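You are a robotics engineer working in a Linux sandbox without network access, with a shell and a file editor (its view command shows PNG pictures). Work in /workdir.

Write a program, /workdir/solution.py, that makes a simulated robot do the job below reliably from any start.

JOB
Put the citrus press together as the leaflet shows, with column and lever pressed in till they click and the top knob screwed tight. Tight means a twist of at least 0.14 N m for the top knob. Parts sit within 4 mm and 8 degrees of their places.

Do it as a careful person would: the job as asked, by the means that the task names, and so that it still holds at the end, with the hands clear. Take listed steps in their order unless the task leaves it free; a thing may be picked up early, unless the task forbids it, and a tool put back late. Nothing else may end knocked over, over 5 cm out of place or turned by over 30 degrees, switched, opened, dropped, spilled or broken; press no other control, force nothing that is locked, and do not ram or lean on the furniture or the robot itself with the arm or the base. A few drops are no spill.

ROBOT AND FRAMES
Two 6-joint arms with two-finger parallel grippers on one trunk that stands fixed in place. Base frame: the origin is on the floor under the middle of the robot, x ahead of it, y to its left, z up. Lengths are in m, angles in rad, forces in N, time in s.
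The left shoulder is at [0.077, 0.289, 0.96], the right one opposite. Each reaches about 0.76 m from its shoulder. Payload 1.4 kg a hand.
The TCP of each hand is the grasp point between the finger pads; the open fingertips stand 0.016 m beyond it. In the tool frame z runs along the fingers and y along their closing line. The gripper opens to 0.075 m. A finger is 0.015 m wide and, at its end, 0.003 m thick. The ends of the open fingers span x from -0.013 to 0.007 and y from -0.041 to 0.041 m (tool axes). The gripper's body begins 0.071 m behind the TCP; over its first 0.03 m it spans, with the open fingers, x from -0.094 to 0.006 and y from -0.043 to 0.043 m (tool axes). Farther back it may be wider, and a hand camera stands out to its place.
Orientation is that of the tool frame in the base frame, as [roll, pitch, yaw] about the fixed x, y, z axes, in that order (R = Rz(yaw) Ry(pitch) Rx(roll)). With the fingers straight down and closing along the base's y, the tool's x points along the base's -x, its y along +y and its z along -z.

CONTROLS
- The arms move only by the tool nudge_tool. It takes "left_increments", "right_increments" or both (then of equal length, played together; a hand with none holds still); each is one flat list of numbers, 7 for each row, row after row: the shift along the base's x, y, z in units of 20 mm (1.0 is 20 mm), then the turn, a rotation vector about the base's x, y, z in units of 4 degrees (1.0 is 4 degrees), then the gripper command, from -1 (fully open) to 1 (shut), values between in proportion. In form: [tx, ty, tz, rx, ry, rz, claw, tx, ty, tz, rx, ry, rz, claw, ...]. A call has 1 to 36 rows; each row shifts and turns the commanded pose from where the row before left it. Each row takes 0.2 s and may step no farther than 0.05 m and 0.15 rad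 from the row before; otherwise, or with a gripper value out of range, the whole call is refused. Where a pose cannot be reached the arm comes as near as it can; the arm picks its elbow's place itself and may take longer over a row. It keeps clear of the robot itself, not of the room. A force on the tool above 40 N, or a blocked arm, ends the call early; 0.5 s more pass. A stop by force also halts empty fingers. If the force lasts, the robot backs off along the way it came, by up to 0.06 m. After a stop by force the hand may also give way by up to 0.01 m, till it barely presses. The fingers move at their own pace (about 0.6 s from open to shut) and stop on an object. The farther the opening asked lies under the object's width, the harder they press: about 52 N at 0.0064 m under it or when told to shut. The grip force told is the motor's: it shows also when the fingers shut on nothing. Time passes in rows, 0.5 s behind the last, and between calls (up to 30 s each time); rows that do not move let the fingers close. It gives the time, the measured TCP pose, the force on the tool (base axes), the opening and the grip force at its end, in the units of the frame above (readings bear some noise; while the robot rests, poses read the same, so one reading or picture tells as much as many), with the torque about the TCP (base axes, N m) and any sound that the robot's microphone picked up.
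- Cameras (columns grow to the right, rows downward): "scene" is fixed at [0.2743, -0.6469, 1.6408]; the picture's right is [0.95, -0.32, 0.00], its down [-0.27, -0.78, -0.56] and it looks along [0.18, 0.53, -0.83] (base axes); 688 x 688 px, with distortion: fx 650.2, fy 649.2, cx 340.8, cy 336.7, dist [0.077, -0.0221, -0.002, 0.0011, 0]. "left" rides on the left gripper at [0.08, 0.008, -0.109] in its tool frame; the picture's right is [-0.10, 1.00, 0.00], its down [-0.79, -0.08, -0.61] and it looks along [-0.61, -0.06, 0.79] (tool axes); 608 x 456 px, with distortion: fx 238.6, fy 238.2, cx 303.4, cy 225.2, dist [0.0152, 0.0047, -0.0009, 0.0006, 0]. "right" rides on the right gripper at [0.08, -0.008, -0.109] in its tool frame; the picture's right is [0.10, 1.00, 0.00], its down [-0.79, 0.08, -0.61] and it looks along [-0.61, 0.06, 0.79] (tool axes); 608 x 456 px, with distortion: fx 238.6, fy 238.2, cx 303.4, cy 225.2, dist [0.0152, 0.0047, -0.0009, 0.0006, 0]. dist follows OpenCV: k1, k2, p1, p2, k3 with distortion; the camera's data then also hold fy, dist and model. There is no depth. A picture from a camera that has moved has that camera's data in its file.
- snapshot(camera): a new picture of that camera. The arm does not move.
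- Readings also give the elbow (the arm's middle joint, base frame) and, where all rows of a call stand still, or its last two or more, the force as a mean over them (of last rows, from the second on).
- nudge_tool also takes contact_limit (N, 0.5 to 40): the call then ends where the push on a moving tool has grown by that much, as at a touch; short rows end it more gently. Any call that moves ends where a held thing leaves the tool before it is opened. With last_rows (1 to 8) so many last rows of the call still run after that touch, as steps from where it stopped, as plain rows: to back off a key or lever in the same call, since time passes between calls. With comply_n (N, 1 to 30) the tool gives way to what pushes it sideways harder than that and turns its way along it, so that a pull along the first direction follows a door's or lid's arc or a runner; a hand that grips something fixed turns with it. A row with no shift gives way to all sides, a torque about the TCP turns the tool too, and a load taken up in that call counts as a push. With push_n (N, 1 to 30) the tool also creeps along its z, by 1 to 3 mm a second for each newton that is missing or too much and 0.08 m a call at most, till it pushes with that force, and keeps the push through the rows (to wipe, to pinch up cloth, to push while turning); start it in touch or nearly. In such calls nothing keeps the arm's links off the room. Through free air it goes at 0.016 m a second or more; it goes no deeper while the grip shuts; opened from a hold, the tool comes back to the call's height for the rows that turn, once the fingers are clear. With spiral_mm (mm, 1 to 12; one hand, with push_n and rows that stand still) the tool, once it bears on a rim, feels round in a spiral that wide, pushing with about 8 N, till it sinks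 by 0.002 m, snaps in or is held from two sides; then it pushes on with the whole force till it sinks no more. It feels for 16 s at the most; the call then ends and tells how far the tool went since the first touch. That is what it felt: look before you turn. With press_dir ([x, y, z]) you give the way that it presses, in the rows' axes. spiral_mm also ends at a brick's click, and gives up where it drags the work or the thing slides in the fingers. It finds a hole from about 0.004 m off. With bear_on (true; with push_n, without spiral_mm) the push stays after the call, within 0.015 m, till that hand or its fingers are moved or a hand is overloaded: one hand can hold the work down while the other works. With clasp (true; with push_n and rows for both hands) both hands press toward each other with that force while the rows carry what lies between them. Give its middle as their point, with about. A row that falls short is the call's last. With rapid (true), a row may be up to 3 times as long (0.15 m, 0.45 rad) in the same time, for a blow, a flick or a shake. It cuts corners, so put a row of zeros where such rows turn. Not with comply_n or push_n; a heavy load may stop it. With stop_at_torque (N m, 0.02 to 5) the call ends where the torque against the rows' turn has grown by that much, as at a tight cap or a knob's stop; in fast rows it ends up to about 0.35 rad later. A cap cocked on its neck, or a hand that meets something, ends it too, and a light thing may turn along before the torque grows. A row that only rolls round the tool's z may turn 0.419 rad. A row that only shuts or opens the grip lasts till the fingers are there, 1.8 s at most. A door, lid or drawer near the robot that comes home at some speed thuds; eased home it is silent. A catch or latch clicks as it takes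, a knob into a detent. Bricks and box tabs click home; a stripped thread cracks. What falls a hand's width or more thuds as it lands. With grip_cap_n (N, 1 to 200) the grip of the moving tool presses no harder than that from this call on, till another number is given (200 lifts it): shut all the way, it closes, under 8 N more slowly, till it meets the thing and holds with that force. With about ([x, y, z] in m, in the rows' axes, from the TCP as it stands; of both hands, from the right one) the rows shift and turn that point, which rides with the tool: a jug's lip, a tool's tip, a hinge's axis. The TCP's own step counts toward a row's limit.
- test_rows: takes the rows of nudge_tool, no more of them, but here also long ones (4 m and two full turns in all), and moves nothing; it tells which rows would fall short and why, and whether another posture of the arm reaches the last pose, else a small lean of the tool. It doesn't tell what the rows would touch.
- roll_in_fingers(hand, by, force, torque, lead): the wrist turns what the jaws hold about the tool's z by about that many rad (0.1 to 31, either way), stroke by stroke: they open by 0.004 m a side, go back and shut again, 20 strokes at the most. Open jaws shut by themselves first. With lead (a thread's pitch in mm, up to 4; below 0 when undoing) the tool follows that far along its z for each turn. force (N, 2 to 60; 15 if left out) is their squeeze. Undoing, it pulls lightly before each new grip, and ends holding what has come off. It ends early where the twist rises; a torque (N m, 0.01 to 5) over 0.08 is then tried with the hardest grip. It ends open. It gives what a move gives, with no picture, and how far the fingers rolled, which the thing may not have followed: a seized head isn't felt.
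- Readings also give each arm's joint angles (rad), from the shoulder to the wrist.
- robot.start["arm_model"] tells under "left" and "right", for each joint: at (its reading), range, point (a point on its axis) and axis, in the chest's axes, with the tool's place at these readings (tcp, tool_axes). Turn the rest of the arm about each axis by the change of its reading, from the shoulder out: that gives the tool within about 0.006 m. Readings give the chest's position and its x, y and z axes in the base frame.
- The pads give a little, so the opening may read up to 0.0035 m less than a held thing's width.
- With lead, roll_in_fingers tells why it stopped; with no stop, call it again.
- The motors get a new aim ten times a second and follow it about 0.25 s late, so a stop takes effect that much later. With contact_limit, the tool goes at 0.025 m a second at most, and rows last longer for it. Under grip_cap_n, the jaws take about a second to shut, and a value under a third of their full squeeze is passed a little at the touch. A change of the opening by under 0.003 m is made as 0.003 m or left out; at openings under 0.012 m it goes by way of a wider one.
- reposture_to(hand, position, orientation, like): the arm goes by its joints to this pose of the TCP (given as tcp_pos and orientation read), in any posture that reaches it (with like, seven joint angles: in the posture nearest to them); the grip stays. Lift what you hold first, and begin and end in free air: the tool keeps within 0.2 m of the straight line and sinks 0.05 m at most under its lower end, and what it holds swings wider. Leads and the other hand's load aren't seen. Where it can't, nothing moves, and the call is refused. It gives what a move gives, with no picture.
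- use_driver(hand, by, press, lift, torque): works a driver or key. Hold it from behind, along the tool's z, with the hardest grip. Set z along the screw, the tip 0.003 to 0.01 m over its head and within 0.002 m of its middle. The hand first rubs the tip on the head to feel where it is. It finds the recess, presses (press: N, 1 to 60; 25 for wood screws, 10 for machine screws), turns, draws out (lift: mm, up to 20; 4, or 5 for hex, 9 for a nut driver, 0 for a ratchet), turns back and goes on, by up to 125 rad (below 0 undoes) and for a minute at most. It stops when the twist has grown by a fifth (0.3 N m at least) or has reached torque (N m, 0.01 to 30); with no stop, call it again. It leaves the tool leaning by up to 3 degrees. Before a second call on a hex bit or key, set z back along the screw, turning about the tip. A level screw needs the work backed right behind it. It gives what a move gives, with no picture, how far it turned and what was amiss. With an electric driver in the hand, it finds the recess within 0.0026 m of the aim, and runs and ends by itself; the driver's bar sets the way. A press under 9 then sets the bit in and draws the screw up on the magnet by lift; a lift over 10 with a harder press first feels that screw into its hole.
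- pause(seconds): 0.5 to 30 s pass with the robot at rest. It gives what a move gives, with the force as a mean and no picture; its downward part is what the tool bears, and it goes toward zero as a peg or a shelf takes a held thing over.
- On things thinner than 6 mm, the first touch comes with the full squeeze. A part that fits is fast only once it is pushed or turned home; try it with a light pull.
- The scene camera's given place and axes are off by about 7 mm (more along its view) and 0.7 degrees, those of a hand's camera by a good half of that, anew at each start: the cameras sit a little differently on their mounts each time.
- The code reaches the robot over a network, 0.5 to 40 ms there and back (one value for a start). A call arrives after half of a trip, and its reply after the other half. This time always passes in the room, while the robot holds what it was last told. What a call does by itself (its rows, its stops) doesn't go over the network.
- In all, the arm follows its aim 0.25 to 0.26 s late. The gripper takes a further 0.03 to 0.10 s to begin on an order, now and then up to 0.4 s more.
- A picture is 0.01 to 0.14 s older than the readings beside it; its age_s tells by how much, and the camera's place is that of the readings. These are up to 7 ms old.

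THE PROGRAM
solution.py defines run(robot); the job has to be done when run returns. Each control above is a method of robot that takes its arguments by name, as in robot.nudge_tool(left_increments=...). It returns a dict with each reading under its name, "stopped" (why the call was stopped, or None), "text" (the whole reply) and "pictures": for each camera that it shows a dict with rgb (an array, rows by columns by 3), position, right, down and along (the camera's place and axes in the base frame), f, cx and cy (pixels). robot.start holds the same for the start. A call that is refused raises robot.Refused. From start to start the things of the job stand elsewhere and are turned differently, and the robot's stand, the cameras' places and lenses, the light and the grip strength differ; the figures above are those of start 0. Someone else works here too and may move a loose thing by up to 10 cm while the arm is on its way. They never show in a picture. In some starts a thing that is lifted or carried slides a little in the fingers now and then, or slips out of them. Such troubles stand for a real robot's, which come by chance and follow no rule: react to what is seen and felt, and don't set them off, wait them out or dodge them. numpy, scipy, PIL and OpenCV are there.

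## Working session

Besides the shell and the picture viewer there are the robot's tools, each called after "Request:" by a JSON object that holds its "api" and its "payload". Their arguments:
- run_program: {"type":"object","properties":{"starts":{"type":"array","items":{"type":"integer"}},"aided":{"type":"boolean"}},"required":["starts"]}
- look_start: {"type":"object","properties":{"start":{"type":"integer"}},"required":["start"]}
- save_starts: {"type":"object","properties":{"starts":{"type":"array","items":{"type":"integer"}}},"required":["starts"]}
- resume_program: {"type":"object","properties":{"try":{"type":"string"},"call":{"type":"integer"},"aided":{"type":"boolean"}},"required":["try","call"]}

Start 0 reads:
t: 0.0
left_tcp_pos: [0.3125, 0.1156, 0.9635]
left_orientation: [-3.133, 0.0, 3.138]
left_wrist_force: [0.1, -0.1, -0.2]
left_moment: [-0.01, 0.0, 0.0]
left_opening: 0.0749
left_grasp_force: 0.1
left_joint angles: [0.555, 0.293, 0.0, 1.555, 1.29, 1.564, 0.552]
left_elbow: [0.142, 0.249, 1.213]
right_tcp_pos: [0.2684, -0.4526, 0.983]
right_orientation: [-3.119, -0.002, 3.138]
right_wrist_force: [1.1, 0.4, 0.6]
right_moment: [-0.01, -0.01, -0.03]
right_opening: 0.0749
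right_grasp_force: 0.1
right_joint angles: [-0.532, 0.079, 0.0, 1.733, 1.321, 1.59, -0.529]
right_elbow: [0.095, -0.321, 1.223]
chest position: [0.0001, -0.0, 0.9599]
chest axes: [[1.0, 0.0, 0.0], [0.0, 1.0, 0.0], [0.0, 0.0, 1.0]]
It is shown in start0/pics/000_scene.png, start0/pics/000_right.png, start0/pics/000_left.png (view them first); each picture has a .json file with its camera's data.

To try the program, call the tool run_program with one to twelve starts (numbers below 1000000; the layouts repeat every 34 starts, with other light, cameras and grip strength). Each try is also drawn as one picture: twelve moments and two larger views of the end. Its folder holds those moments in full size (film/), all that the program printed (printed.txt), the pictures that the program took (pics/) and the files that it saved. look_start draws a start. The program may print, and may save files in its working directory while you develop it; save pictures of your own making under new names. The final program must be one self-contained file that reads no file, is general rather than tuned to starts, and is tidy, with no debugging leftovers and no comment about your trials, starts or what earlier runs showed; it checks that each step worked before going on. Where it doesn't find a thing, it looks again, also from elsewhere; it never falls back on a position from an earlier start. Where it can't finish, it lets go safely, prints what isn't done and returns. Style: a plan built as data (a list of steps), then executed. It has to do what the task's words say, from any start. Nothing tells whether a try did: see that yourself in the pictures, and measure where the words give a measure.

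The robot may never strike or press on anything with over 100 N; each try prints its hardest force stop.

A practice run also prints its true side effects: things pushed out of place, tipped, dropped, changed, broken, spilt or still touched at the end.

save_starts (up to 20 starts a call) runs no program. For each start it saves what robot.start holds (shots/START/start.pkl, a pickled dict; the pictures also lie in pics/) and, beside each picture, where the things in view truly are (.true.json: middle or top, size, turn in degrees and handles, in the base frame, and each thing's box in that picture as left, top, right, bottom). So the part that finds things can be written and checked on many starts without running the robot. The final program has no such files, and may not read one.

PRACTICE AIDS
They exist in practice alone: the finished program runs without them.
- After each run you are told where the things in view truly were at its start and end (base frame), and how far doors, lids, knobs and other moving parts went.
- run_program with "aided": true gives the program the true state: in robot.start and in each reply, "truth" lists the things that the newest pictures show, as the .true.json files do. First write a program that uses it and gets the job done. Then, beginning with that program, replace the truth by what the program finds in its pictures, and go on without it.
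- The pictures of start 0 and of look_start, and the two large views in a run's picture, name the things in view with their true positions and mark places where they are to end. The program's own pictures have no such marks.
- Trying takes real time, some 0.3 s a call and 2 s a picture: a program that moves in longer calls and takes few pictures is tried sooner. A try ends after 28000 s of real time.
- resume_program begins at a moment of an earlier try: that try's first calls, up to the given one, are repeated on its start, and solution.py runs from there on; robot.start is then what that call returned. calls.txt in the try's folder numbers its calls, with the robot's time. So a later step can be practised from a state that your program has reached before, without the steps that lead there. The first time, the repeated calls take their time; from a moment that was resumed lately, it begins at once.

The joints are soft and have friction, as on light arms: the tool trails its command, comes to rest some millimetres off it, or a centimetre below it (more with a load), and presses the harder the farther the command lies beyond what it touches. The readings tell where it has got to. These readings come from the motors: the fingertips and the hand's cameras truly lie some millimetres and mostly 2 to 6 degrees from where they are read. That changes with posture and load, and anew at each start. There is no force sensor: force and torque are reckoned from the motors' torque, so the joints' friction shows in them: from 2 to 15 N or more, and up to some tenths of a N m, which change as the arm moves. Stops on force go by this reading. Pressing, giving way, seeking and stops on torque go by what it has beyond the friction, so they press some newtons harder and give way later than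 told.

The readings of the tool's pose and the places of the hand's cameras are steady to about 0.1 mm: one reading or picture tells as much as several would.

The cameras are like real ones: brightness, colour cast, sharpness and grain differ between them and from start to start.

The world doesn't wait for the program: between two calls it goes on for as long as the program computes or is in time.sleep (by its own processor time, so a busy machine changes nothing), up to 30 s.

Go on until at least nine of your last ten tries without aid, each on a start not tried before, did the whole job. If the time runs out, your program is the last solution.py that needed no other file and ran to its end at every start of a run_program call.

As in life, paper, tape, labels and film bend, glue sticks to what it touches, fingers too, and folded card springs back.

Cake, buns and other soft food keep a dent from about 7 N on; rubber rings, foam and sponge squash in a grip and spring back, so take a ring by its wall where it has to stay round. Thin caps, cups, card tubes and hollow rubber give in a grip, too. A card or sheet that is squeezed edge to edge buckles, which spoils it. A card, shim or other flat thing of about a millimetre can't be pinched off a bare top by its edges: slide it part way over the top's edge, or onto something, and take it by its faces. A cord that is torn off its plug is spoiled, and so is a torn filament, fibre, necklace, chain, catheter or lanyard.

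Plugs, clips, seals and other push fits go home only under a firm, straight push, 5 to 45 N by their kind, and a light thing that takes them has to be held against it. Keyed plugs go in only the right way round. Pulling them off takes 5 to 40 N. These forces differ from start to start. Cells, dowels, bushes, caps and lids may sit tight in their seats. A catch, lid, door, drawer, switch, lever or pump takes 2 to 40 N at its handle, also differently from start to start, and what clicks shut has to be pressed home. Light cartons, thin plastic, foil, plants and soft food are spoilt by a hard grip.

```bash
cd /workdir; ls -laR . | head -50; nproc; free -g; python3 -c "import cv2, numpy, scipy; print(cv2.__version__, numpy.__version__, scipy.__version__)"; cat start0/pics/*.json
```

```text
.:
total 16
drwxr-xr-x  4 agent agent 4096 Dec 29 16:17 .
drwxr-xr-x 22 root  root  4096 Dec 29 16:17 ..
drwxr-xr-x  2 agent agent 4096 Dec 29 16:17 pics
drwxr-xr-x  3 agent agent 4096 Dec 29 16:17 start0

./pics:
total 8
drwxr-xr-x 2 agent agent 4096 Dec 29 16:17 .
drwxr-xr-x 4 agent agent 4096 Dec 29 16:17 ..

./start0:
total 12
drwxr-xr-x 3 agent agent 4096 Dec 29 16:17 .
drwxr-xr-x 4 agent agent 4096 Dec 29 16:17 ..
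drwxr-xr-x 2 agent agent 4096 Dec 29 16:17 pics

./start0/pics:
total 1408
drwxr-xr-x 2 agent agent   4096 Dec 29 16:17 .
drwxr-xr-x 3 agent agent   4096 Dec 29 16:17 ..
-rw-r--r-- 1 agent agent    277 Jan  1  1970 000_left.json
-rw-r--r-- 1 agent agent 328731 Jan  1  1970 000_left.png
-rw-r--r-- 1 agent agent    276 Jan  1  1970 000_right.json
-rw-r--r-- 1 agent agent 370817 Jan  1  1970 000_right.png
-rw-r--r-- 1 agent agent    275 Jan  1  1970 000_scene.json
-rw-r--r-- 1 agent agent 715851 Jan  1  1970 000_scene.png
2
               total        used        free      shared  buff/cache   available
Mem:               3           0           3           0           0           3
Swap:              0           0           0
4.12.0 2.3.5 1.16.1
{"position": [0.2315, 0.1237, 1.0724], "right": [0.1016, 0.9948, -0.008], "down": [0.7866, -0.0754, 0.6128], "along": [0.6091, -0.0685, -0.7901], "f": 238.6, "cx": 303.4, "cy": 225.2, "fy": 238.2, "dist": [0.0152, 0.0047, -0.0009, 0.0006, 0], "model": "radial", "age_s": 0.052}{"position": [0.189, -0.4578, 1.0922], "right": [-0.0933, 0.9954, -0.0214], "down": [0.7887, 0.087, 0.6086], "along": [0.6077, 0.0399, -0.7932], "f": 238.6, "cx": 303.4, "cy": 225.2, "fy": 238.2, "dist": [0.0152, 0.0047, -0.0009, 0.0006, 0], "model": "radial", "age_s": 0.043}{"position": [0.2743, -0.6469, 1.6408], "right": [0.946, -0.3241, 0.0], "down": [-0.2678, -0.7817, -0.5633], "along": [0.1826, 0.5328, -0.8263], "f": 650.2, "cx": 340.8, "cy": 336.7, "fy": 649.2, "dist": [0.077, -0.0221, -0.002, 0.0011, 0], "model": "radial", "age_s": 0.048}
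```

View /workdir/start0/pics/000_scene.png

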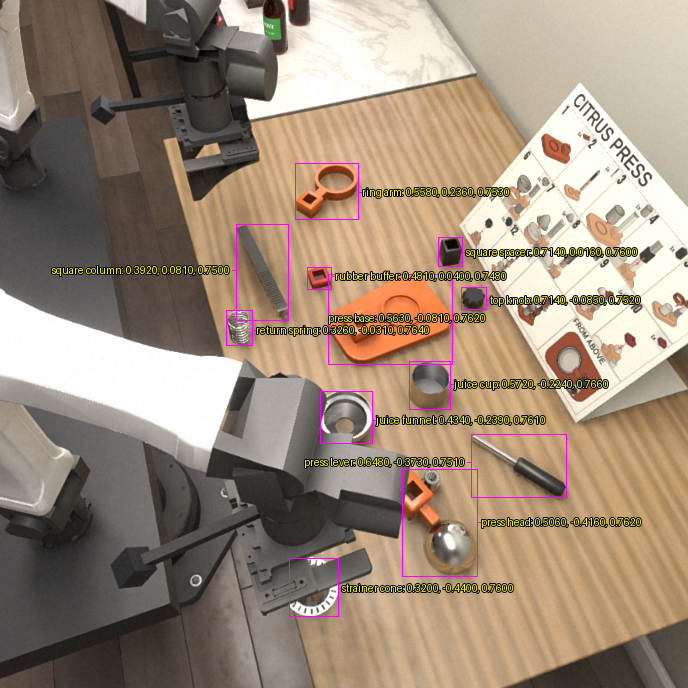

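View /workdir/start0/pics/000_right.png

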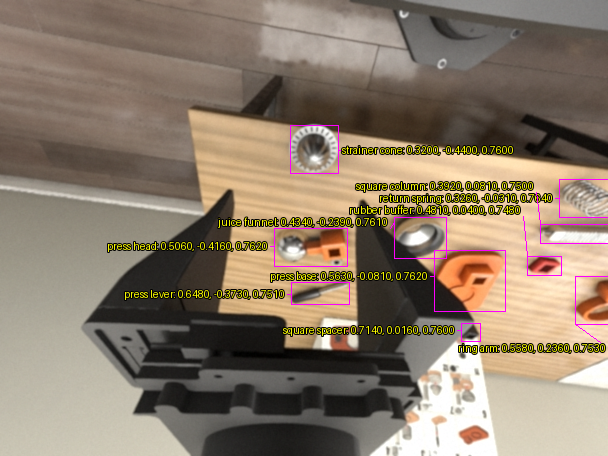

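View /workdir/start0/pics/000_left.png

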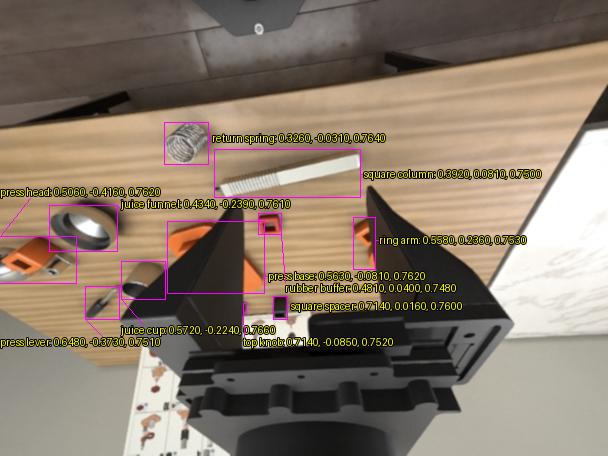

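Request:
{"api": "save_starts", "payload": {"starts": [0,1,2,3,4,5,6,7,8,9,10,11,12,13,14,15,16,17,18,19]}}

```text
shots/0: start.pkl, pics/000_scene.true.json, pics/000_right.true.json, pics/000_left.true.json
shots/1: start.pkl, pics/000_scene.true.json, pics/000_right.true.json, pics/000_left.true.json
shots/2: start.pkl, pics/000_scene.true.json, pics/000_right.true.json, pics/000_left.true.json
shots/3: start.pkl, pics/000_scene.true.json, pics/000_right.true.json, pics/000_left.true.json
shots/4: start.pkl, pics/000_scene.true.json, pics/000_right.true.json, pics/000_left.true.json
shots/5: start.pkl, pics/000_scene.true.json, pics/000_right.true.json, pics/000_left.true.json
shots/6: start.pkl, pics/000_scene.true.json, pics/000_right.true.json, pics/000_left.true.json
shots/7: start.pkl, pics/000_scene.true.json, pics/000_right.true.json, pics/000_left.true.json
shots/8: start.pkl, pics/000_scene.true.json, pics/000_right.true.json, pics/000_left.true.json
shots/9: start.pkl, pics/000_scene.true.json, pics/000_right.true.json, pics/000_left.true.json
shots/10: start.pkl, pics/000_scene.true.json, pics/000_right.true.json, pics/000_left.true.json
shots/11: start.pkl, pics/000_scene.true.json, pics/000_right.true.json, pics/000_left.true.json
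shots/12: start.pkl, pics/000_scene.true.json, pics/000_right.true.json, pics/000_left.true.json
shots/13: start.pkl, pics/000_scene.true.json, pics/000_right.true.json, pics/000_left.true.json
shots/14: start.pkl, pics/000_scene.true.json, pics/000_right.true.json, pics/000_left.true.json
shots/15: start.pkl, pics/000_scene.true.json, pics/000_right.true.json, pics/000_left.true.json
shots/16: start.pkl, pics/000_scene.true.json, pics/000_right.true.json, pics/000_left.true.json
shots/17: start.pkl, pics/000_scene.true.json, pics/000_right.true.json, pics/000_left.true.json
shots/18: start.pkl, pics/000_scene.true.json, pics/000_right.true.json, pics/000_left.true.json
shots/19: start.pkl, pics/000_scene.true.json, pics/000_right.true.json, pics/000_left.true.json
```

Request:
{"api": "save_starts", "payload": {"starts": [20,21,22,23,24,25,26,27,28,29,30,31,32,33]}}

```text
shots/20: start.pkl, pics/000_scene.true.json, pics/000_right.true.json, pics/000_left.true.json
shots/21: start.pkl, pics/000_scene.true.json, pics/000_right.true.json, pics/000_left.true.json
shots/22: start.pkl, pics/000_scene.true.json, pics/000_right.true.json, pics/000_left.true.json
shots/23: start.pkl, pics/000_scene.true.json, pics/000_right.true.json, pics/000_left.true.json
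shots/24: start.pkl, pics/000_scene.true.json, pics/000_right.true.json, pics/000_left.true.json
shots/25: start.pkl, pics/000_scene.true.json, pics/000_right.true.json, pics/000_left.true.json
shots/26: start.pkl, pics/000_scene.true.json, pics/000_right.true.json, pics/000_left.true.json
shots/27: start.pkl, pics/000_scene.true.json, pics/000_right.true.json, pics/000_left.true.json
shots/28: start.pkl, pics/000_scene.true.json, pics/000_right.true.json, pics/000_left.true.json
shots/29: start.pkl, pics/000_scene.true.json, pics/000_right.true.json, pics/000_left.true.json
shots/30: start.pkl, pics/000_scene.true.json, pics/000_right.true.json, pics/000_left.true.json
shots/31: start.pkl, pics/000_scene.true.json, pics/000_right.true.json, pics/000_left.true.json
shots/32: start.pkl, pics/000_scene.true.json, pics/000_right.true.json, pics/000_left.true.json
shots/33: start.pkl, pics/000_scene.true.json, pics/000_right.true.json, pics/000_left.true.json
```

```bash
cd /workdir; ls shots/0 shots/0/pics; cat shots/0/pics/000_scene.true.json; python3 -c "
import pickle
s=pickle.load(open('shots/0/start.pkl','rb'))
for k,v in s.items():
    if k!='pictures': print(k,':',v)
print({k:(v if k!='rgb' else v.shape) for k,v in s['pictures']['scene'].items()})
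"; pip list 2>/dev/null; which gcc g++ cc
```

```text
shots/0:
pics
start.pkl

shots/0/pics:
000_left.json
000_left.png
000_left.true.json
000_right.json
000_right.png
000_right.true.json
000_scene.json
000_scene.png
000_scene.true.json
{"time_s": 0.0, "things": [{"name": "press base", "centre": [0.563, -0.081, 0.762], "size": [0.131, 0.19, 0.045], "yaw": 101.0, "tilt": 0, "foot_top_z": [0.74, 0.785], "box": [328, 274, 452, 364]}, {"name": "juice cup", "centre": [0.572, -0.224, 0.766], "size": [0.056, 0.056, 0.052], "yaw": 5.0, "tilt": 0, "foot_top_z": [0.74, 0.792], "box": [409, 361, 450, 409]}, {"name": "square spacer", "centre": [0.714, 0.016, 0.76], "size": [0.03, 0.03, 0.04], "yaw": -6.0, "tilt": 0, "foot_top_z": [0.74, 0.78], "box": [438, 237, 462, 266]}, {"name": "ring arm", "centre": [0.558, 0.236, 0.753], "size": [0.082, 0.14, 0.027], "yaw": 124.0, "tilt": 0, "foot_top_z": [0.74, 0.767], "box": [295, 163, 358, 219]}, {"name": "juice funnel", "centre": [0.434, -0.239, 0.761], "size": [0.079, 0.079, 0.042], "yaw": -49.0, "tilt": 0, "foot_top_z": [0.74, 0.782], "box": [320, 391, 372, 443]}, {"name": "strainer cone", "centre": [0.32, -0.44, 0.76], "size": [0.071, 0.071, 0.041], "yaw": -45.0, "tilt": 0, "foot_top_z": [0.74, 0.781], "box": [289, 558, 338, 616]}, {"name": "return spring", "centre": [0.326, -0.031, 0.764], "size": [0.036, 0.036, 0.048], "yaw": -121.0, "tilt": 0, "foot_top_z": [0.74, 0.788], "box": [226, 310, 252, 345]}, {"name": "press head", "centre": [0.506, -0.416, 0.762], "size": [0.085, 0.137, 0.045], "yaw": 20.0, "tilt": 0, "foot_top_z": [0.74, 0.785], "box": [402, 469, 477, 576]}, {"name": "rubber buffer", "centre": [0.481, 0.04, 0.748], "size": [0.034, 0.034, 0.016], "yaw": 88.0, "tilt": 0, "foot_top_z": [0.74, 0.756], "box": [307, 267, 331, 289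]}, {"name": "square column", "centre": [0.392, 0.081, 0.75], "size": [0.02, 0.02, 0.216], "yaw": 96.0, "tilt": 90, "foot_top_z": [0.74, 0.76], "box": [236, 224, 288, 320]}, {"name": "top knob", "centre": [0.714, -0.085, 0.752], "size": [0.036, 0.036, 0.024], "yaw": 171.0, "tilt": 0, "foot_top_z": [0.74, 0.764], "box": [461, 287, 486, 309]}, {"name": "press lever", "centre": [0.648, -0.373, 0.751], "size": [0.022, 0.022, 0.142], "yaw": -144.0, "tilt": 90, "foot_top_z": [0.738, 0.764], "box": [471, 434, 566, 497]}]}stopped : None
text : t: 0.0
left_tcp_pos: [0.3125, 0.1156, 0.9635]
left_orientation: [-3.133, 0.0, 3.138]
left_wrist_force: [0.1, -0.1, -0.2]
left_moment: [-0.01, 0.0, 0.0]
left_opening: 0.0749
left_grasp_force: 0.1
left_joint angles: [0.555, 0.293, 0.0, 1.555, 1.29, 1.564, 0.552]
left_elbow: [0.142, 0.249, 1.213]
right_tcp_pos: [0.2684, -0.4526, 0.983]
right_orientation: [-3.119, -0.002, 3.138]
right_wrist_force: [1.1, 0.4, 0.6]
right_moment: [-0.01, -0.01, -0.03]
right_opening: 0.0749
right_grasp_force: 0.1
right_joint angles: [-0.532, 0.079, 0.0, 1.733, 1.321, 1.59, -0.529]
right_elbow: [0.095, -0.321, 1.223]
chest position: [0.0001, -0.0, 0.9599]
chest axes: [[1.0, 0.0, 0.0], [0.0, 1.0, 0.0], [0.0, 0.0, 1.0]]
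t : 0.0
left_tcp_pos : [0.3125, 0.1156, 0.9635]
left_orientation : [-3.133, 0.0, 3.138]
left_wrist_force : [0.1, -0.1, -0.2]
left_moment : [-0.01, 0.0, 0.0]
left_opening : 0.0749
left_grasp_force : 0.1
left_joint angles : [0.555, 0.293, 0.0, 1.555, 1.29, 1.564, 0.552]
left_elbow : [0.142, 0.249, 1.213]
right_tcp_pos : [0.2684, -0.4526, 0.983]
right_orientation : [-3.119, -0.002, 3.138]
right_wrist_force : [1.1, 0.4, 0.6]
right_moment : [-0.01, -0.01, -0.03]
right_opening : 0.0749
right_grasp_force : 0.1
right_joint angles : [-0.532, 0.079, 0.0, 1.733, 1.321, 1.59, -0.529]
right_elbow : [0.095, -0.321, 1.223]
chest position : [0.0001, -0.0, 0.9599]
chest axes : [[1.0, 0.0, 0.0], [0.0, 1.0, 0.0], [0.0, 0.0, 1.0]]
arm_model : {'left': {'at': [0.55432, 0.29269, 0.0, 1.55422, 1.29015, 1.56399, 0.551], 'range': [[-2.58309, 3.01942], [-1.53589, 2.05949], [0.0, 0.0], [0.03491, 3.05433], [-1.53589, 1.53589], [0.03491, 3.10669], [-2.05949, 2.05949]], 'point': [[0.06, 0.3, -0.0409], [0.077, 0.2895, 0.0], [0.077, 0.2895, 0.0], [0.1417, 0.2494, 0.2528], [0.3561, 0.1167, 0.2437], [0.39, 0.0958, 0.1699], [0.3564, 0.1163, 0.1344]], 'axis': [[0.0, 0.0, -1.0], [0.5263, 0.8503, 0.0], [0.0, 0.0, 0.0], [0.5263, 0.8503, 0.0], [0.5263, 0.8503, 0.0], [0.8503, -0.5263, 0.0046], [-0.0004, 0.0082, 1.0]], 'slides': [False, False, False, False, False, False, False], 'tcp': [0.3125, 0.1153, 0.0034], 'tool_axes': [[-1.0, 0.0033, -0.0004], [0.0033, 1.0, -0.0082], [0.0004, -0.0082, -1.0]]}, 'right': {'at': [-0.53285, 0.07819, 0.0, 1.73311, 1.32069, 1.59052, -0.52936], 'range': [[-2.58309, 3.01942], [-1.53589, 2.05949], [0.0, 0.0], [0.03491, 3.05433], [-1.53589, 1.53589], [0.03491, 3.10669], [-2.05949, 2.05949]], 'point': [[0.06, -0.3, -0.0409], [0.0772, -0.3101, 0.0], [0.0772, -0.3101, 0.0], [0.095, -0.3206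, 0.2632], [0.3123, -0.4487, 0.2631], [0.3469, -0.4692, 0.1895], [0.3128, -0.4499, 0.1538]], 'axis': [[0.0, 0.0, 1.0], [0.508, 0.8614, 0.0], [0.0, 0.0, 0.0], [0.508, 0.8614, 0.0], [0.508, 0.8614, 0.0], [-0.8613, 0.5079, -0.0096], [-0.0018, -0.0218, -0.9998]], 'slides': [False, False, False, False, False, False, False], 'tcp': [0.2686, -0.4526, 0.0229], 'tool_axes': [[-1.0, 0.0036, 0.0017], [0.0036, 0.9998, -0.0218], [-0.0018, -0.0218, -0.9998]]}}
{'position': array([ 0.2743, -0.6469,  1.6408]), 'right': array([ 0.946 , -0.3241,  0.    ]), 'down': array([-0.2678, -0.7817, -0.5633]), 'along': array([ 0.1826,  0.5328, -0.8263]), 'f': 650.2, 'cx': 340.8, 'cy': 336.7, 'fy': 649.2, 'dist': array([ 0.077 , -0.0221, -0.002 ,  0.0011,  0.    ]), 'model': 'radial', 'age_s': 0.048, 'rgb': (688, 688, 3)}which: no gcc in (/usr/local/sbin:/usr/local/bin:/usr/sbin:/usr/bin:/sbin:/bin)
which: no g++ in (/usr/local/sbin:/usr/local/bin:/usr/sbin:/usr/bin:/sbin:/bin)
which: no cc in (/usr/local/sbin:/usr/local/bin:/usr/sbin:/usr/bin:/sbin:/bin)
```

```bash
cd /workdir; python3 -m pip list 2>/dev/null; python3 --version; mkdir -p dev v; python3 -c "
import pickle, cv2, numpy as np
ims=[pickle.load(open(f'shots/{i}/start.pkl','rb'))['pictures']['scene']['rgb'] for i in range(34)]
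for k in range(0,34,6):
    r=ims[k:k+6]
    while len(r)<6: r.append(r[0]*0)
    m=np.vstack([np.hstack(r[:3]),np.hstack(r[3:])])
    cv2.imwrite(f'v/sc{k}.png',m[...,::-1])
cv2.imwrite('v/leaf.png',cv2.resize(ims[0][60:440,430:688],None,fx=4,fy=4,interpolation=cv2.INTER_CUBIC)[...,::-1])
"
```

```text
Python 3.13.15
```

View /workdir/v/sc0.png

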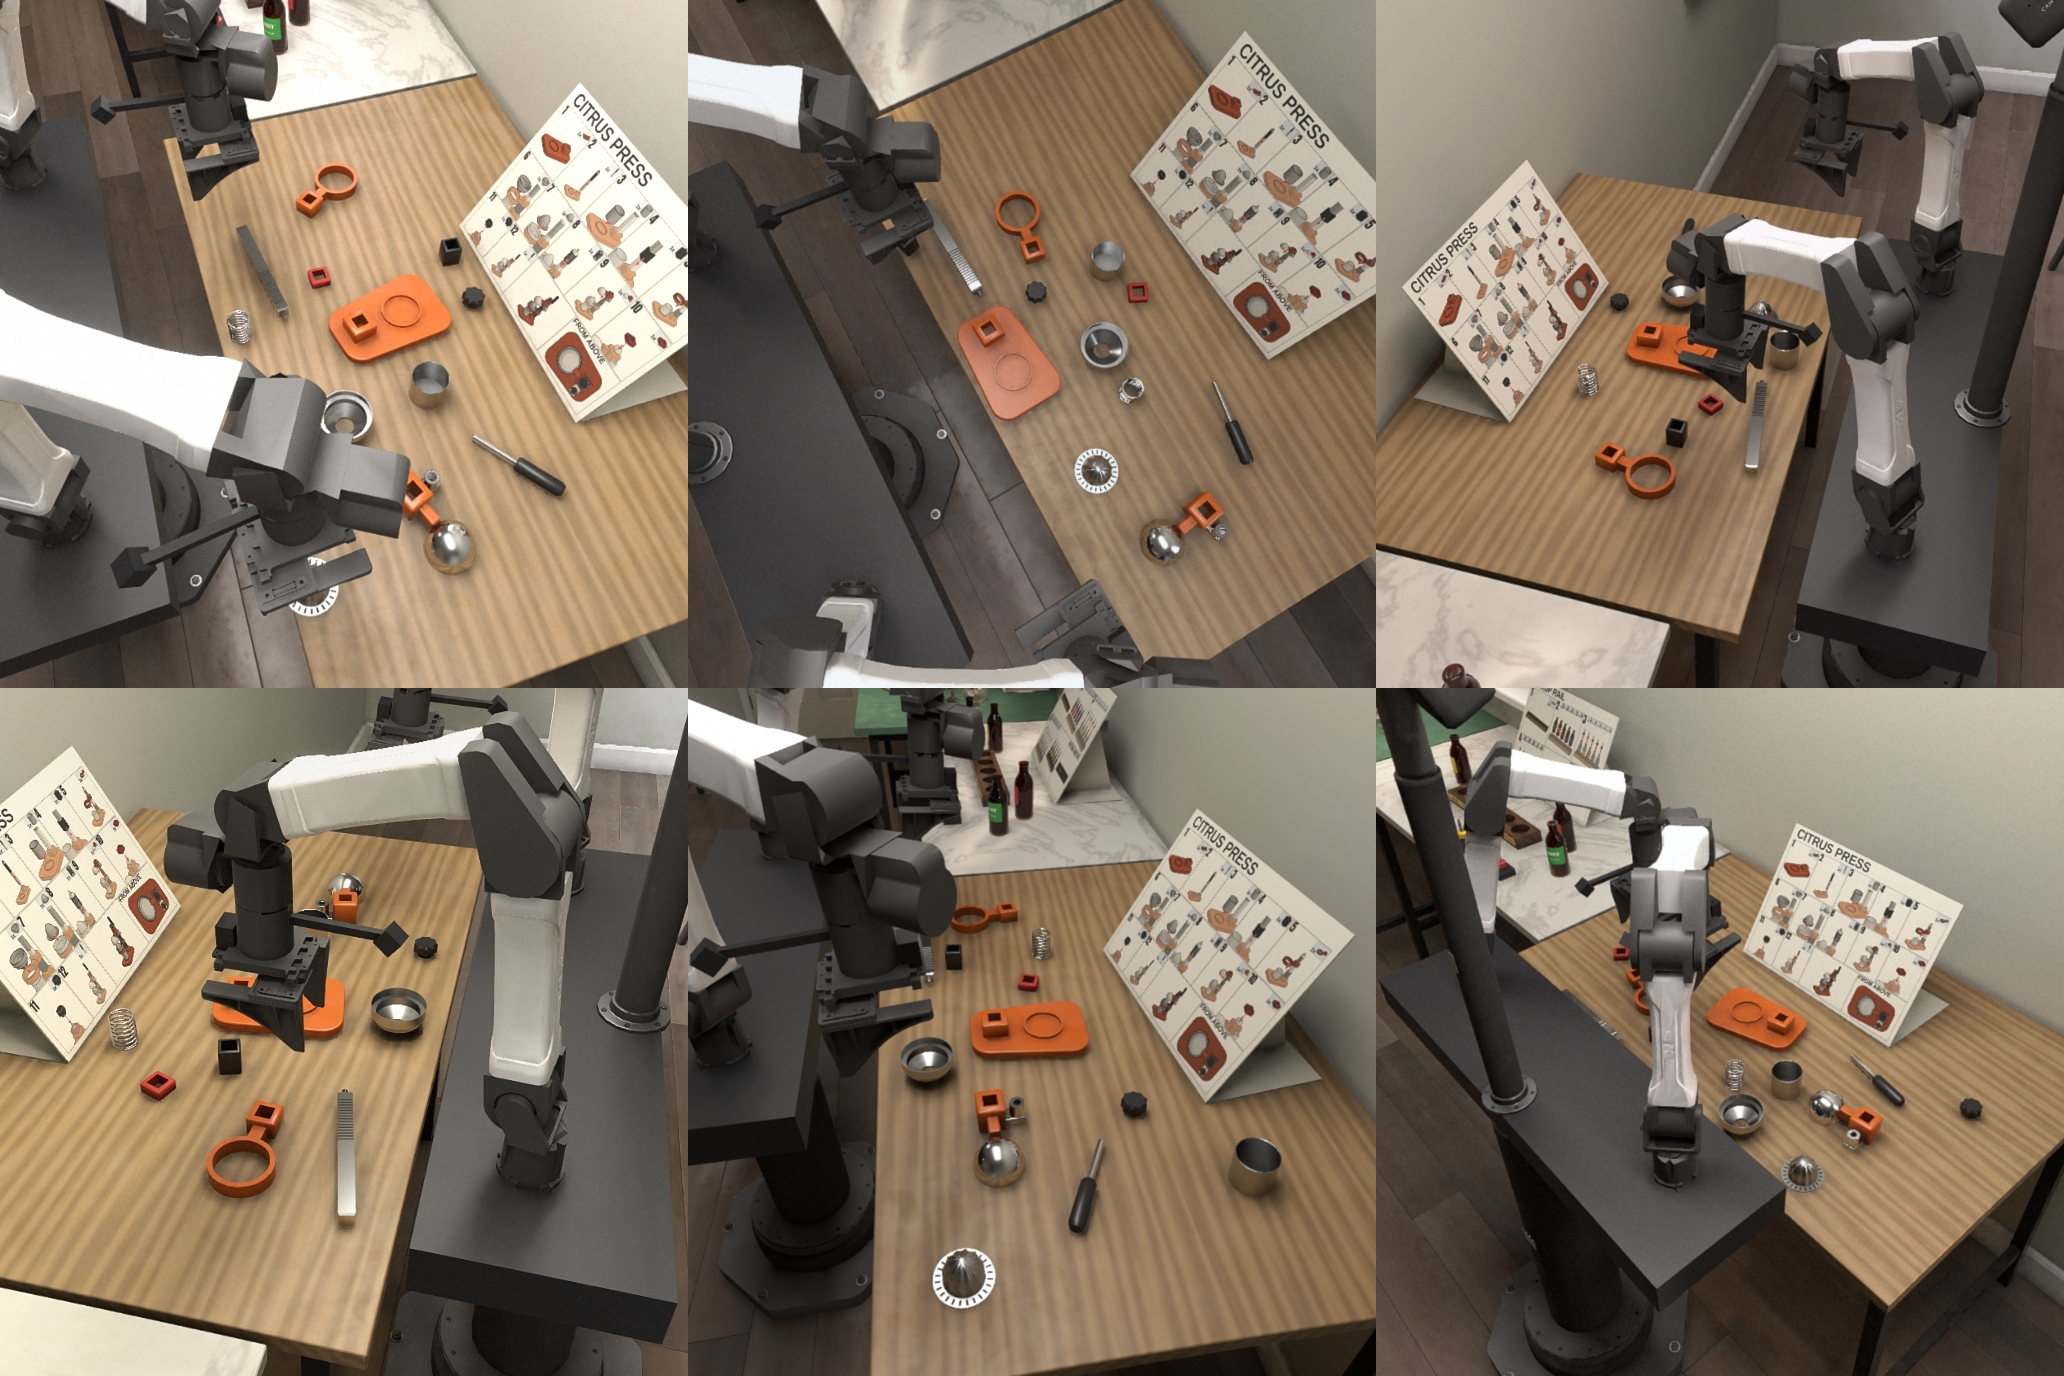

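View /workdir/v/leaf.png

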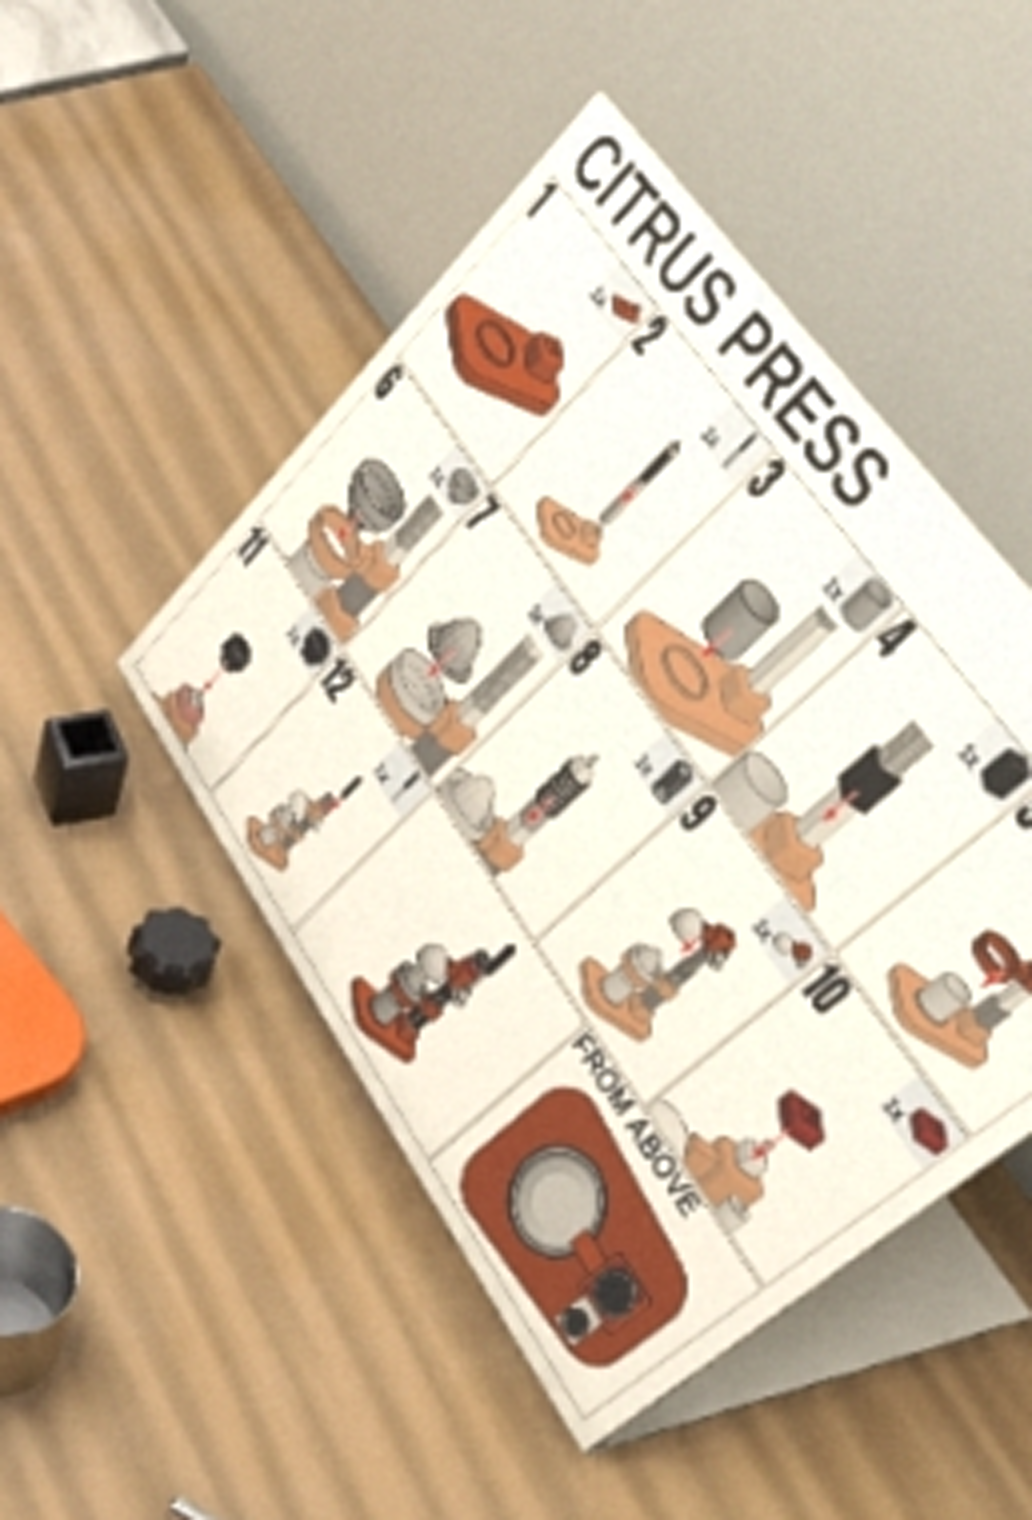

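Request:
{"api": "look_start", "payload": {"start": 4}}

```text
t: 0.0
left_tcp_pos: [0.3144, 0.1121, 0.9634]
left_orientation: [-3.129, 0.005, 3.14]
left_wrist_force: [0.5, 0.5, -0.2]
left_moment: [-0.02, 0.03, -0.03]
left_opening: 0.0749
left_grasp_force: 0.0
left_joint angles: [0.559, 0.3, 0.0, 1.543, 1.288, 1.564, 0.557]
left_elbow: [0.1431, 0.2479, 1.2119]
right_tcp_pos: [0.2528, -0.4716, 1.0084]
right_orientation: [-3.121, 0.001, 3.137]
right_wrist_force: [0.7, 0.2, -0.2]
right_moment: [-0.05, -0.02, -0.01]
right_opening: 0.0749
right_grasp_force: 0.0
right_joint angles: [-0.618, 0.068, 0.0, 1.642, 1.417, 1.588, -0.613]
right_elbow: [0.0909, -0.3221, 1.2229]
chest position: [-0.0, -0.0001, 0.9601]
chest axes: [[1.0, 0.0004, 0.0], [-0.0004, 1.0, 0.0], [0.0, 0.0, 1.0]]
pictures: runs/003_start4/pics/000_scene.png, runs/003_start4/pics/000_right.png, runs/003_start4/pics/000_left.png
```

```bash
cd /workdir; cat > dev/kin.py <<'E'
import numpy as np, pickle
from scipy.spatial.transform import Rotation as Rot
def rv(v): return Rot.from_rotvec(v).as_matrix()
class Chain:
    def __init__(s, m, chest):
        k=[0,1,3,4,5,6]
        s.at=np.array(m['at'])[k]; s.lim=np.array(m['range'])[k]
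        s.pt=np.array(m['point'])[k]+chest; s.ax=np.array(m['axis'])[k]; s.ax/=np.linalg.norm(s.ax,axis=1)[:,None]
        s.p=np.array(m['tcp'])+chest; s.R=np.array(m['tool_axes'])
    def fk(s,q):
        R=np.eye(3); t=np.zeros(3); P=[];A=[]
        for i in range(6):
            P.append(R@s.pt[i]+t); A.append(R@s.ax[i])
            r=rv(s.ax[i]*(q[i]-s.at[i]))
            t=t+R@(s.pt[i]-r@s.pt[i]); R=R@r
        return R@s.p+t, R@s.R.T, np.array(P), np.array(A)
if __name__=='__main__':
    np.set_printoptions(precision=4,suppress=True)
    for i in (0,4):
      s=pickle.load(open(f'shots/{i}/start.pkl','rb'))
      for h in ('left','right'):
        c=Chain(s['arm_model'][h],np.array(s['chest position']))
        print(c.R.T, Rot.from_euler('xyz',s[h+'_orientation']).as_matrix())
        p,R,P,A=c.fk(np.array([0,0,np.pi/2,0,np.pi/2,0]))
        print(h,p,'\n',R,'\n',P,'\n',A)
E
python3 dev/kin.py | head -70
```

```text
[[-1.      0.0033  0.0004]
 [ 0.0033  1.     -0.0082]
 [-0.0004 -0.0082 -1.    ]] [[-1.      0.0036 -0.    ]
 [ 0.0036  1.     -0.0086]
 [ 0.     -0.0086 -1.    ]]
left [0.5654 0.3    1.2399] 
 [[ 0.0001 -0.0001  1.    ]
 [ 0.      1.      0.0001]
 [-1.      0.      0.0001]] 
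 [[0.0601 0.3    0.919 ]
 [0.0801 0.3    0.9599]
 [0.08   0.3    1.2239]
 [0.3251 0.3    1.2839]
 [0.3991 0.3001 1.3234]
 [0.4344 0.3001 1.2839]] 
 [[ 0.      0.     -1.    ]
 [-0.0001  1.      0.    ]
 [-0.0001  1.     -0.    ]
 [-0.0001  1.     -0.    ]
 [-0.0001 -0.      1.    ]
 [-1.     -0.0001 -0.0001]]
[[-1.      0.0036 -0.0018]
 [ 0.0036  0.9998 -0.0218]
 [ 0.0017 -0.0218 -0.9998]] [[-1.      0.0035 -0.0021]
 [ 0.0036  0.9997 -0.0226]
 [ 0.002  -0.0226 -0.9997]]
right [ 0.5654 -0.3     1.2399] 
 [[-0.0001 -0.      1.    ]
 [ 0.      1.      0.    ]
 [-1.      0.     -0.0001]] 
 [[ 0.0601 -0.3     0.919 ]
 [ 0.08   -0.3     0.9599]
 [ 0.0801 -0.3     1.2239]
 [ 0.3251 -0.2999  1.2839]
 [ 0.3991 -0.3     1.3234]
 [ 0.4344 -0.3     1.2839]] 
 [[ 0.      0.      1.    ]
 [-0.      1.      0.    ]
 [-0.      1.     -0.    ]
 [-0.      1.     -0.    ]
 [-0.     -0.     -1.    ]
 [ 1.      0.     -0.0001]]
[[-1.      0.0022  0.0048]
 [ 0.0022  0.9999 -0.0122]
 [-0.0048 -0.0121 -0.9999]] [[-1.      0.0017  0.005 ]
 [ 0.0016  0.9999 -0.0126]
 [-0.005  -0.0126 -0.9999]]
left [0.5653 0.2999 1.2401] 
 [[ 0.     -0.      1.    ]
 [-0.      1.     -0.0001]
 [-1.     -0.0001  0.0001]] 
 [[0.06   0.2999 0.9192]
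 [0.0799 0.2999 0.9601]
 [0.08   0.2999 1.2241]
 [0.325  0.2998 1.2841]
 [0.399  0.2999 1.3236]
 [0.4343 0.2999 1.2841]] 
 [[ 0.      0.     -1.    ]
 [ 0.0001  1.      0.    ]
 [ 0.0001  1.      0.    ]
 [ 0.0001  1.      0.    ]
 [-0.      0.0001  1.    ]
 [-1.      0.0001 -0.0001]]
[[-1.      0.0049  0.0015]
 [ 0.0049  0.9998 -0.0218]
 [-0.0016 -0.0218 -0.9998]] [[-1.      0.0046  0.0009]
 [ 0.0046  0.9998 -0.0206]
 [-0.001  -0.0206 -0.9998]]
right [ 0.5652 -0.3002  1.24  ] 
 [[-0.0001  0.0001  1.    ]
```

```bash
cd /workdir; cat > solution.py <<'E'
import numpy as np, time, os
from scipy.spatial.transform import Rotation as Rot
def rv(v): return Rot.from_rotvec(v).as_matrix()
DOWN=np.diag([-1.,1,-1])
def ori(az,tilt,roll=0):
    return rv([0,0,np.radians(az)])@rv([0,-np.radians(tilt),0])@DOWN@rv([0,0,np.radians(roll)])
def run(robot):
    print([a for a in dir(robot) if not a.startswith('_')], os.getcwd(), os.cpu_count())
    st={'r':robot.start}
    def pose(h):
        r=st['r']; return np.array(r[h+'_tcp_pos']), Rot.from_euler('xyz',r[h+'_orientation']).as_matrix()
    cmd={h:pose(h) for h in ('left','right')}
    def go(h,p,R,claw=-1,**k):
        p0,R0=cmd[h]; d=np.array(p)-p0; w=Rot.from_matrix(R@R0.T).as_rotvec()
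        n=int(max(1,np.ceil(max(np.linalg.norm(d)/0.025,np.linalg.norm(w)/0.1))))
        row=list(d/n/0.02)+list(np.degrees(w)/n/4)+[claw]
        t=time.time()
        r=robot.nudge_tool(**{h+'_increments':row*n},**k); st['r']=r; cmd[h]=(np.array(p),R)
        pm,Rm=pose(h)
        print('go',h,n,'err',np.round((pm-p)*1000,1),np.round(np.degrees(Rot.from_matrix(Rm@R.T).as_rotvec()),2),r['stopped'],list(r.get('pictures',{})),round(time.time()-t,2))
        return r
    r=go('right',[0.35,-0.40,1.0],ori(0,20)); print(r['text']); print(r.keys())
    r=go('left',[0.35,0.30,1.0],ori(0,20))
    r=robot.snapshot(camera='scene'); print(r['text'], r.keys())
    print(robot.test_rows(right_increments=[10,0,0,0,0,0,-1]))
    go('right',[0.48,-0.2,1.02],ori(10,30)); robot.snapshot(camera='right')
    go('right',[0.6,-0.15,1.0],ori(10,50)); robot.snapshot(camera='right')
    go('right',[0.68,-0.15,0.98],ori(10,70)); robot.snapshot(camera='right')
    for y in (-0.25,-0.15,-0.05):
      for z in (0.93,0.86):
        go('right',[0.68,y,z],ori(5,55)); robot.snapshot(camera='right')
    for i in range(3): go('right',*cmd['right'])
    go('right',[0.35,-0.40,1.0],ori(0,20))
E
```

```text
(no output)
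```

Request:
{"api": "run_program", "payload": {"starts": [1]}}

```text
start 1: the program ran to its end; ended at 25 s after 26 calls; force stops 0; side effects: none; picture: runs/004_start1/film.png
truly, at the start (base frame, m): press base middle [0.412, -0.069, 0.762], turned 2.0 degrees; juice cup middle [0.652, -0.002, 0.766], turned 102.0 degrees; square spacer middle [0.361, 0.208, 0.76], turned 15.0 degrees; ring arm middle [0.561, 0.137, 0.753], turned 171.0 degrees; juice funnel middle [0.567, -0.134, 0.761], turned -9.0 degrees; strainer cone middle [0.453, -0.304, 0.76], turned -3.0 degrees; return spring middle [0.568, -0.22, 0.764], turned -113.0 degrees; press head middle [0.52, -0.45, 0.762], turned -82.0 degrees; rubber buffer middle [0.677, -0.075, 0.748], turned -27.0 degrees; square column middle [0.426, 0.162, 0.75], turned 92.0 degrees; top knob middle [0.518, 0.012, 0.752], turned -178.0 degrees; press lever middle [0.687, -0.344, 0.751], turned 168.0 degrees
truly, at the end (base frame, m): press base middle [0.412, -0.069, 0.762], turned 2.0 degrees; juice cup middle [0.652, -0.002, 0.766], turned 102.0 degrees; square spacer middle [0.361, 0.208, 0.76], turned 15.0 degrees; ring arm middle [0.561, 0.137, 0.753], turned 171.0 degrees; juice funnel middle [0.567, -0.134, 0.761], turned -9.0 degrees; strainer cone middle [0.453, -0.304, 0.76], turned -3.0 degrees; return spring middle [0.568, -0.22, 0.764], turned -113.0 degrees; press head middle [0.52, -0.45, 0.762], turned -82.0 degrees; rubber buffer middle [0.677, -0.075, 0.748], turned -27.0 degrees; square column middle [0.426, 0.162, 0.75], turned 92.0 degrees; top knob middle [0.518, 0.012, 0.752], turned -178.0 degrees; press lever middle [0.687, -0.344, 0.751], turned 168.0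 degrees
sp_force: 0.1
left_joint angles: [0.501, 0.209, 0.0, 1.66, 1.267, 1.564, 0.501]
left_elbow: [0.1259, 0.2638, 1.218]
right_tcp_pos: [0.3484, -0.4012, 1.0]
right_orientation: [3.14, 0.339, 3.138]
right_wrist_force: [-1.2, 0.4, -2.1]
right_moment: [0.0, 0.07, 0.06]
right_opening: 0.0751
right_grasp_force: 0.2
right_joint angles: [-0.354, -0.009, 0.0, 1.749, 1.082, 1.456, -0.332]
right_elbow: [0.0771, -0.306, 1.224]
right joints allow a turn about the tool's z of: [2.443, -1.745]
chest position: [0.0002, 0.0001, 0.9601]
chest axes: [[1.0, 0.0, 0.0], [0.0, 1.0, 0.0], [0.0, 0.0, 1.0]]
dict_keys(['stopped', 'text', 't', 'left_tcp_pos', 'left_orientation', 'left_wrist_force', 'left_moment', 'left_opening', 'left_grasp_force', 'left_joint angles', 'left_elbow', 'right_tcp_pos', 'right_orientation', 'right_wrist_force', 'right_moment', 'right_opening', 'right_grasp_force', 'right_joint angles', 'right_elbow', "right joints allow a turn about the tool's z of", 'chest position', 'chest axes', 'pictures'])
go left 7 err [-1.4 -0.1 -0.5] [0.35 0.41 0.33] None [] 1.03
taken dict_keys(['stopped', 'text', 'taken', 'pictures'])
{'stopped': None, 'text': 'right hand would fall short: row 1 (row 1: joint 4 at its end (1 is at the shoulder); short by 0.006 m and 0.0 rad; no clear posture reaches the last pose from here; it does with the tool turned by [-0.244, 0.0, -0.087] rad about the base axes)', 'right hand would fall short': 'row 1 (row 1: joint 4 at its end (1 is at the shoulder); short by 0.006 m and 0.0 rad; no clear posture reaches the last pose from here; it does with the tool turned by [-0.244, 0.0, -0.087] rad about the base axes)', 'pictures': {}}
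go right 10 err [-1.2  0.2  0.2] [ 0.19 -0.05  0.11] None [] 1.41
go right 6 err [-0.9 -2.3  1.1] [ 0.19  0.13 -0.04] None [] 0.98
go right 4 err [-1.  -0.1  4.2] [ 0.08 -0.06 -0.09] None [] 0.74
go right 5 err [0.3 0.  3.5] [ 0.08 -0.28 -0.19] None [] 0.89
go right 3 err [0.8 0.8 5.4] [ 0.08 -0.28 -0.02] None [] 0.62
go right 5 err [1.  0.3 6.4] [ 0.46 -0.54  0.33] None [] 0.84
go right 3 err [1.1 0.6 6.4] [ 0.37 -0.26  0.29] None [] 0.63
go right 5 err [-0.2 -1.2  1. ] [0.21 0.13 0.21] None [] 0.84
go right 3 err [ 1.3 -1.2  5.2] [ 0.36 -0.09  0.17] None [] 0.66
go right 1 err [ 1.  -0.2  5.7] [ 0.37 -0.2   0.34] None [] 0.41
go right 1 err [ 1.  -0.2  5.6] [ 0.37 -0.2   0.34] None [] 0.41
go right 1 err [ 0.9 -0.2  5.6] [ 0.37 -0.2   0.34] None [] 0.39
go right 21 err [ 0.5 -0.7 -1.3] [ 0.19  0.58 -0.08] None [] 2.68
```

```bash
cd /workdir; ls -R runs/004_start1 | head -70; head -12 runs/004_start1/printed.txt; head -8 runs/004_start1/calls.txt
```

```text
runs/004_start1:
calls.txt
film
film.png
pics
printed.txt
solution.py

runs/004_start1/film:
00_0s.png
01_0s.png
02_4s.png
03_4s.png
04_9s.png
05_9s.png
06_15s.png
07_15s.png
08_20s.png
09_20s.png
10_25s.png
11_25s.png

runs/004_start1/pics:
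000_left.json
000_left.png
000_right.json
000_right.png
000_scene.json
000_scene.png
003_scene.json
003_scene.png
006_right.json
006_right.png
008_right.json
008_right.png
011_right.json
011_right.png
013_right.json
013_right.png
015_right.json
015_right.png
017_right.json
017_right.png
020_right.json
020_right.png
022_right.json
022_right.png
024_right.json
024_right.png
['Refused', 'start'] /workdir/runs/004_start1 2
go right 5 err [-1.6 -1.2  0. ] [ 0.09  0.58 -0.18] None [] 0.86
t: 1.6
left_tcp_pos: [0.3026, 0.1416, 0.9631]
left_orientation: [-3.133, 0.0, -3.142]
left_wrist_force: [0.0, -0.2, 0.8]
left_moment: [-0.01, 0.02, -0.03]
left_opening: 0.0751
left_grasp_force: 0.1
left_joint angles: [0.501, 0.209, 0.0, 1.66, 1.267, 1.564, 0.501]
left_elbow: [0.1259, 0.2638, 1.218]
right_tcp_pos: [0.3484, -0.4012, 1.0]
1 1.6 s nudge_tool
2 3.5 s nudge_tool
3 3.5 s snapshot
4 3.6 s test_rows
5 6.2 s nudge_tool
6 6.2 s snapshot
7 7.9 s nudge_tool
8 8.0 s snapshot
```

```bash
cd /workdir; cat > dev/mont.py <<'E'
import sys, cv2, numpy as np
# usage: mont.py out cols scale files... (file may be path@x0,y0,x1,y1)
out=sys.argv[1]; cols=int(sys.argv[2]); sc=float(sys.argv[3]); ims=[]
for f in sys.argv[4:]:
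    p,*c=f.split('@'); im=cv2.imread(p)
    if c: x0,y0,x1,y1=map(int,c[0].split(',')); im=im[y0:y1,x0:x1]
    im=cv2.resize(im,None,fx=sc,fy=sc,interpolation=cv2.INTER_CUBIC if sc>1 else cv2.INTER_AREA)
    cv2.putText(im,p.split('/')[-1][:-4],(3,14),0,0.5,(0,255,0),1); ims.append(im)
H=max(i.shape[0] for i in ims); W=max(i.shape[1] for i in ims)
ims=[np.pad(i,((0,H-i.shape[0]),(0,W-i.shape[1]),(0,0))) for i in ims]
while len(ims)%cols: ims.append(ims[0]*0)
cv2.imwrite(out,np.vstack([np.hstack(ims[i:i+cols]) for i in range(0,len(ims),cols)]))
E
python3 dev/mont.py v/a.png 3 1 runs/004_start1/pics/0{06,08,11,13,15,17,20,22,24}_right.png
```

```text
(no output)
```

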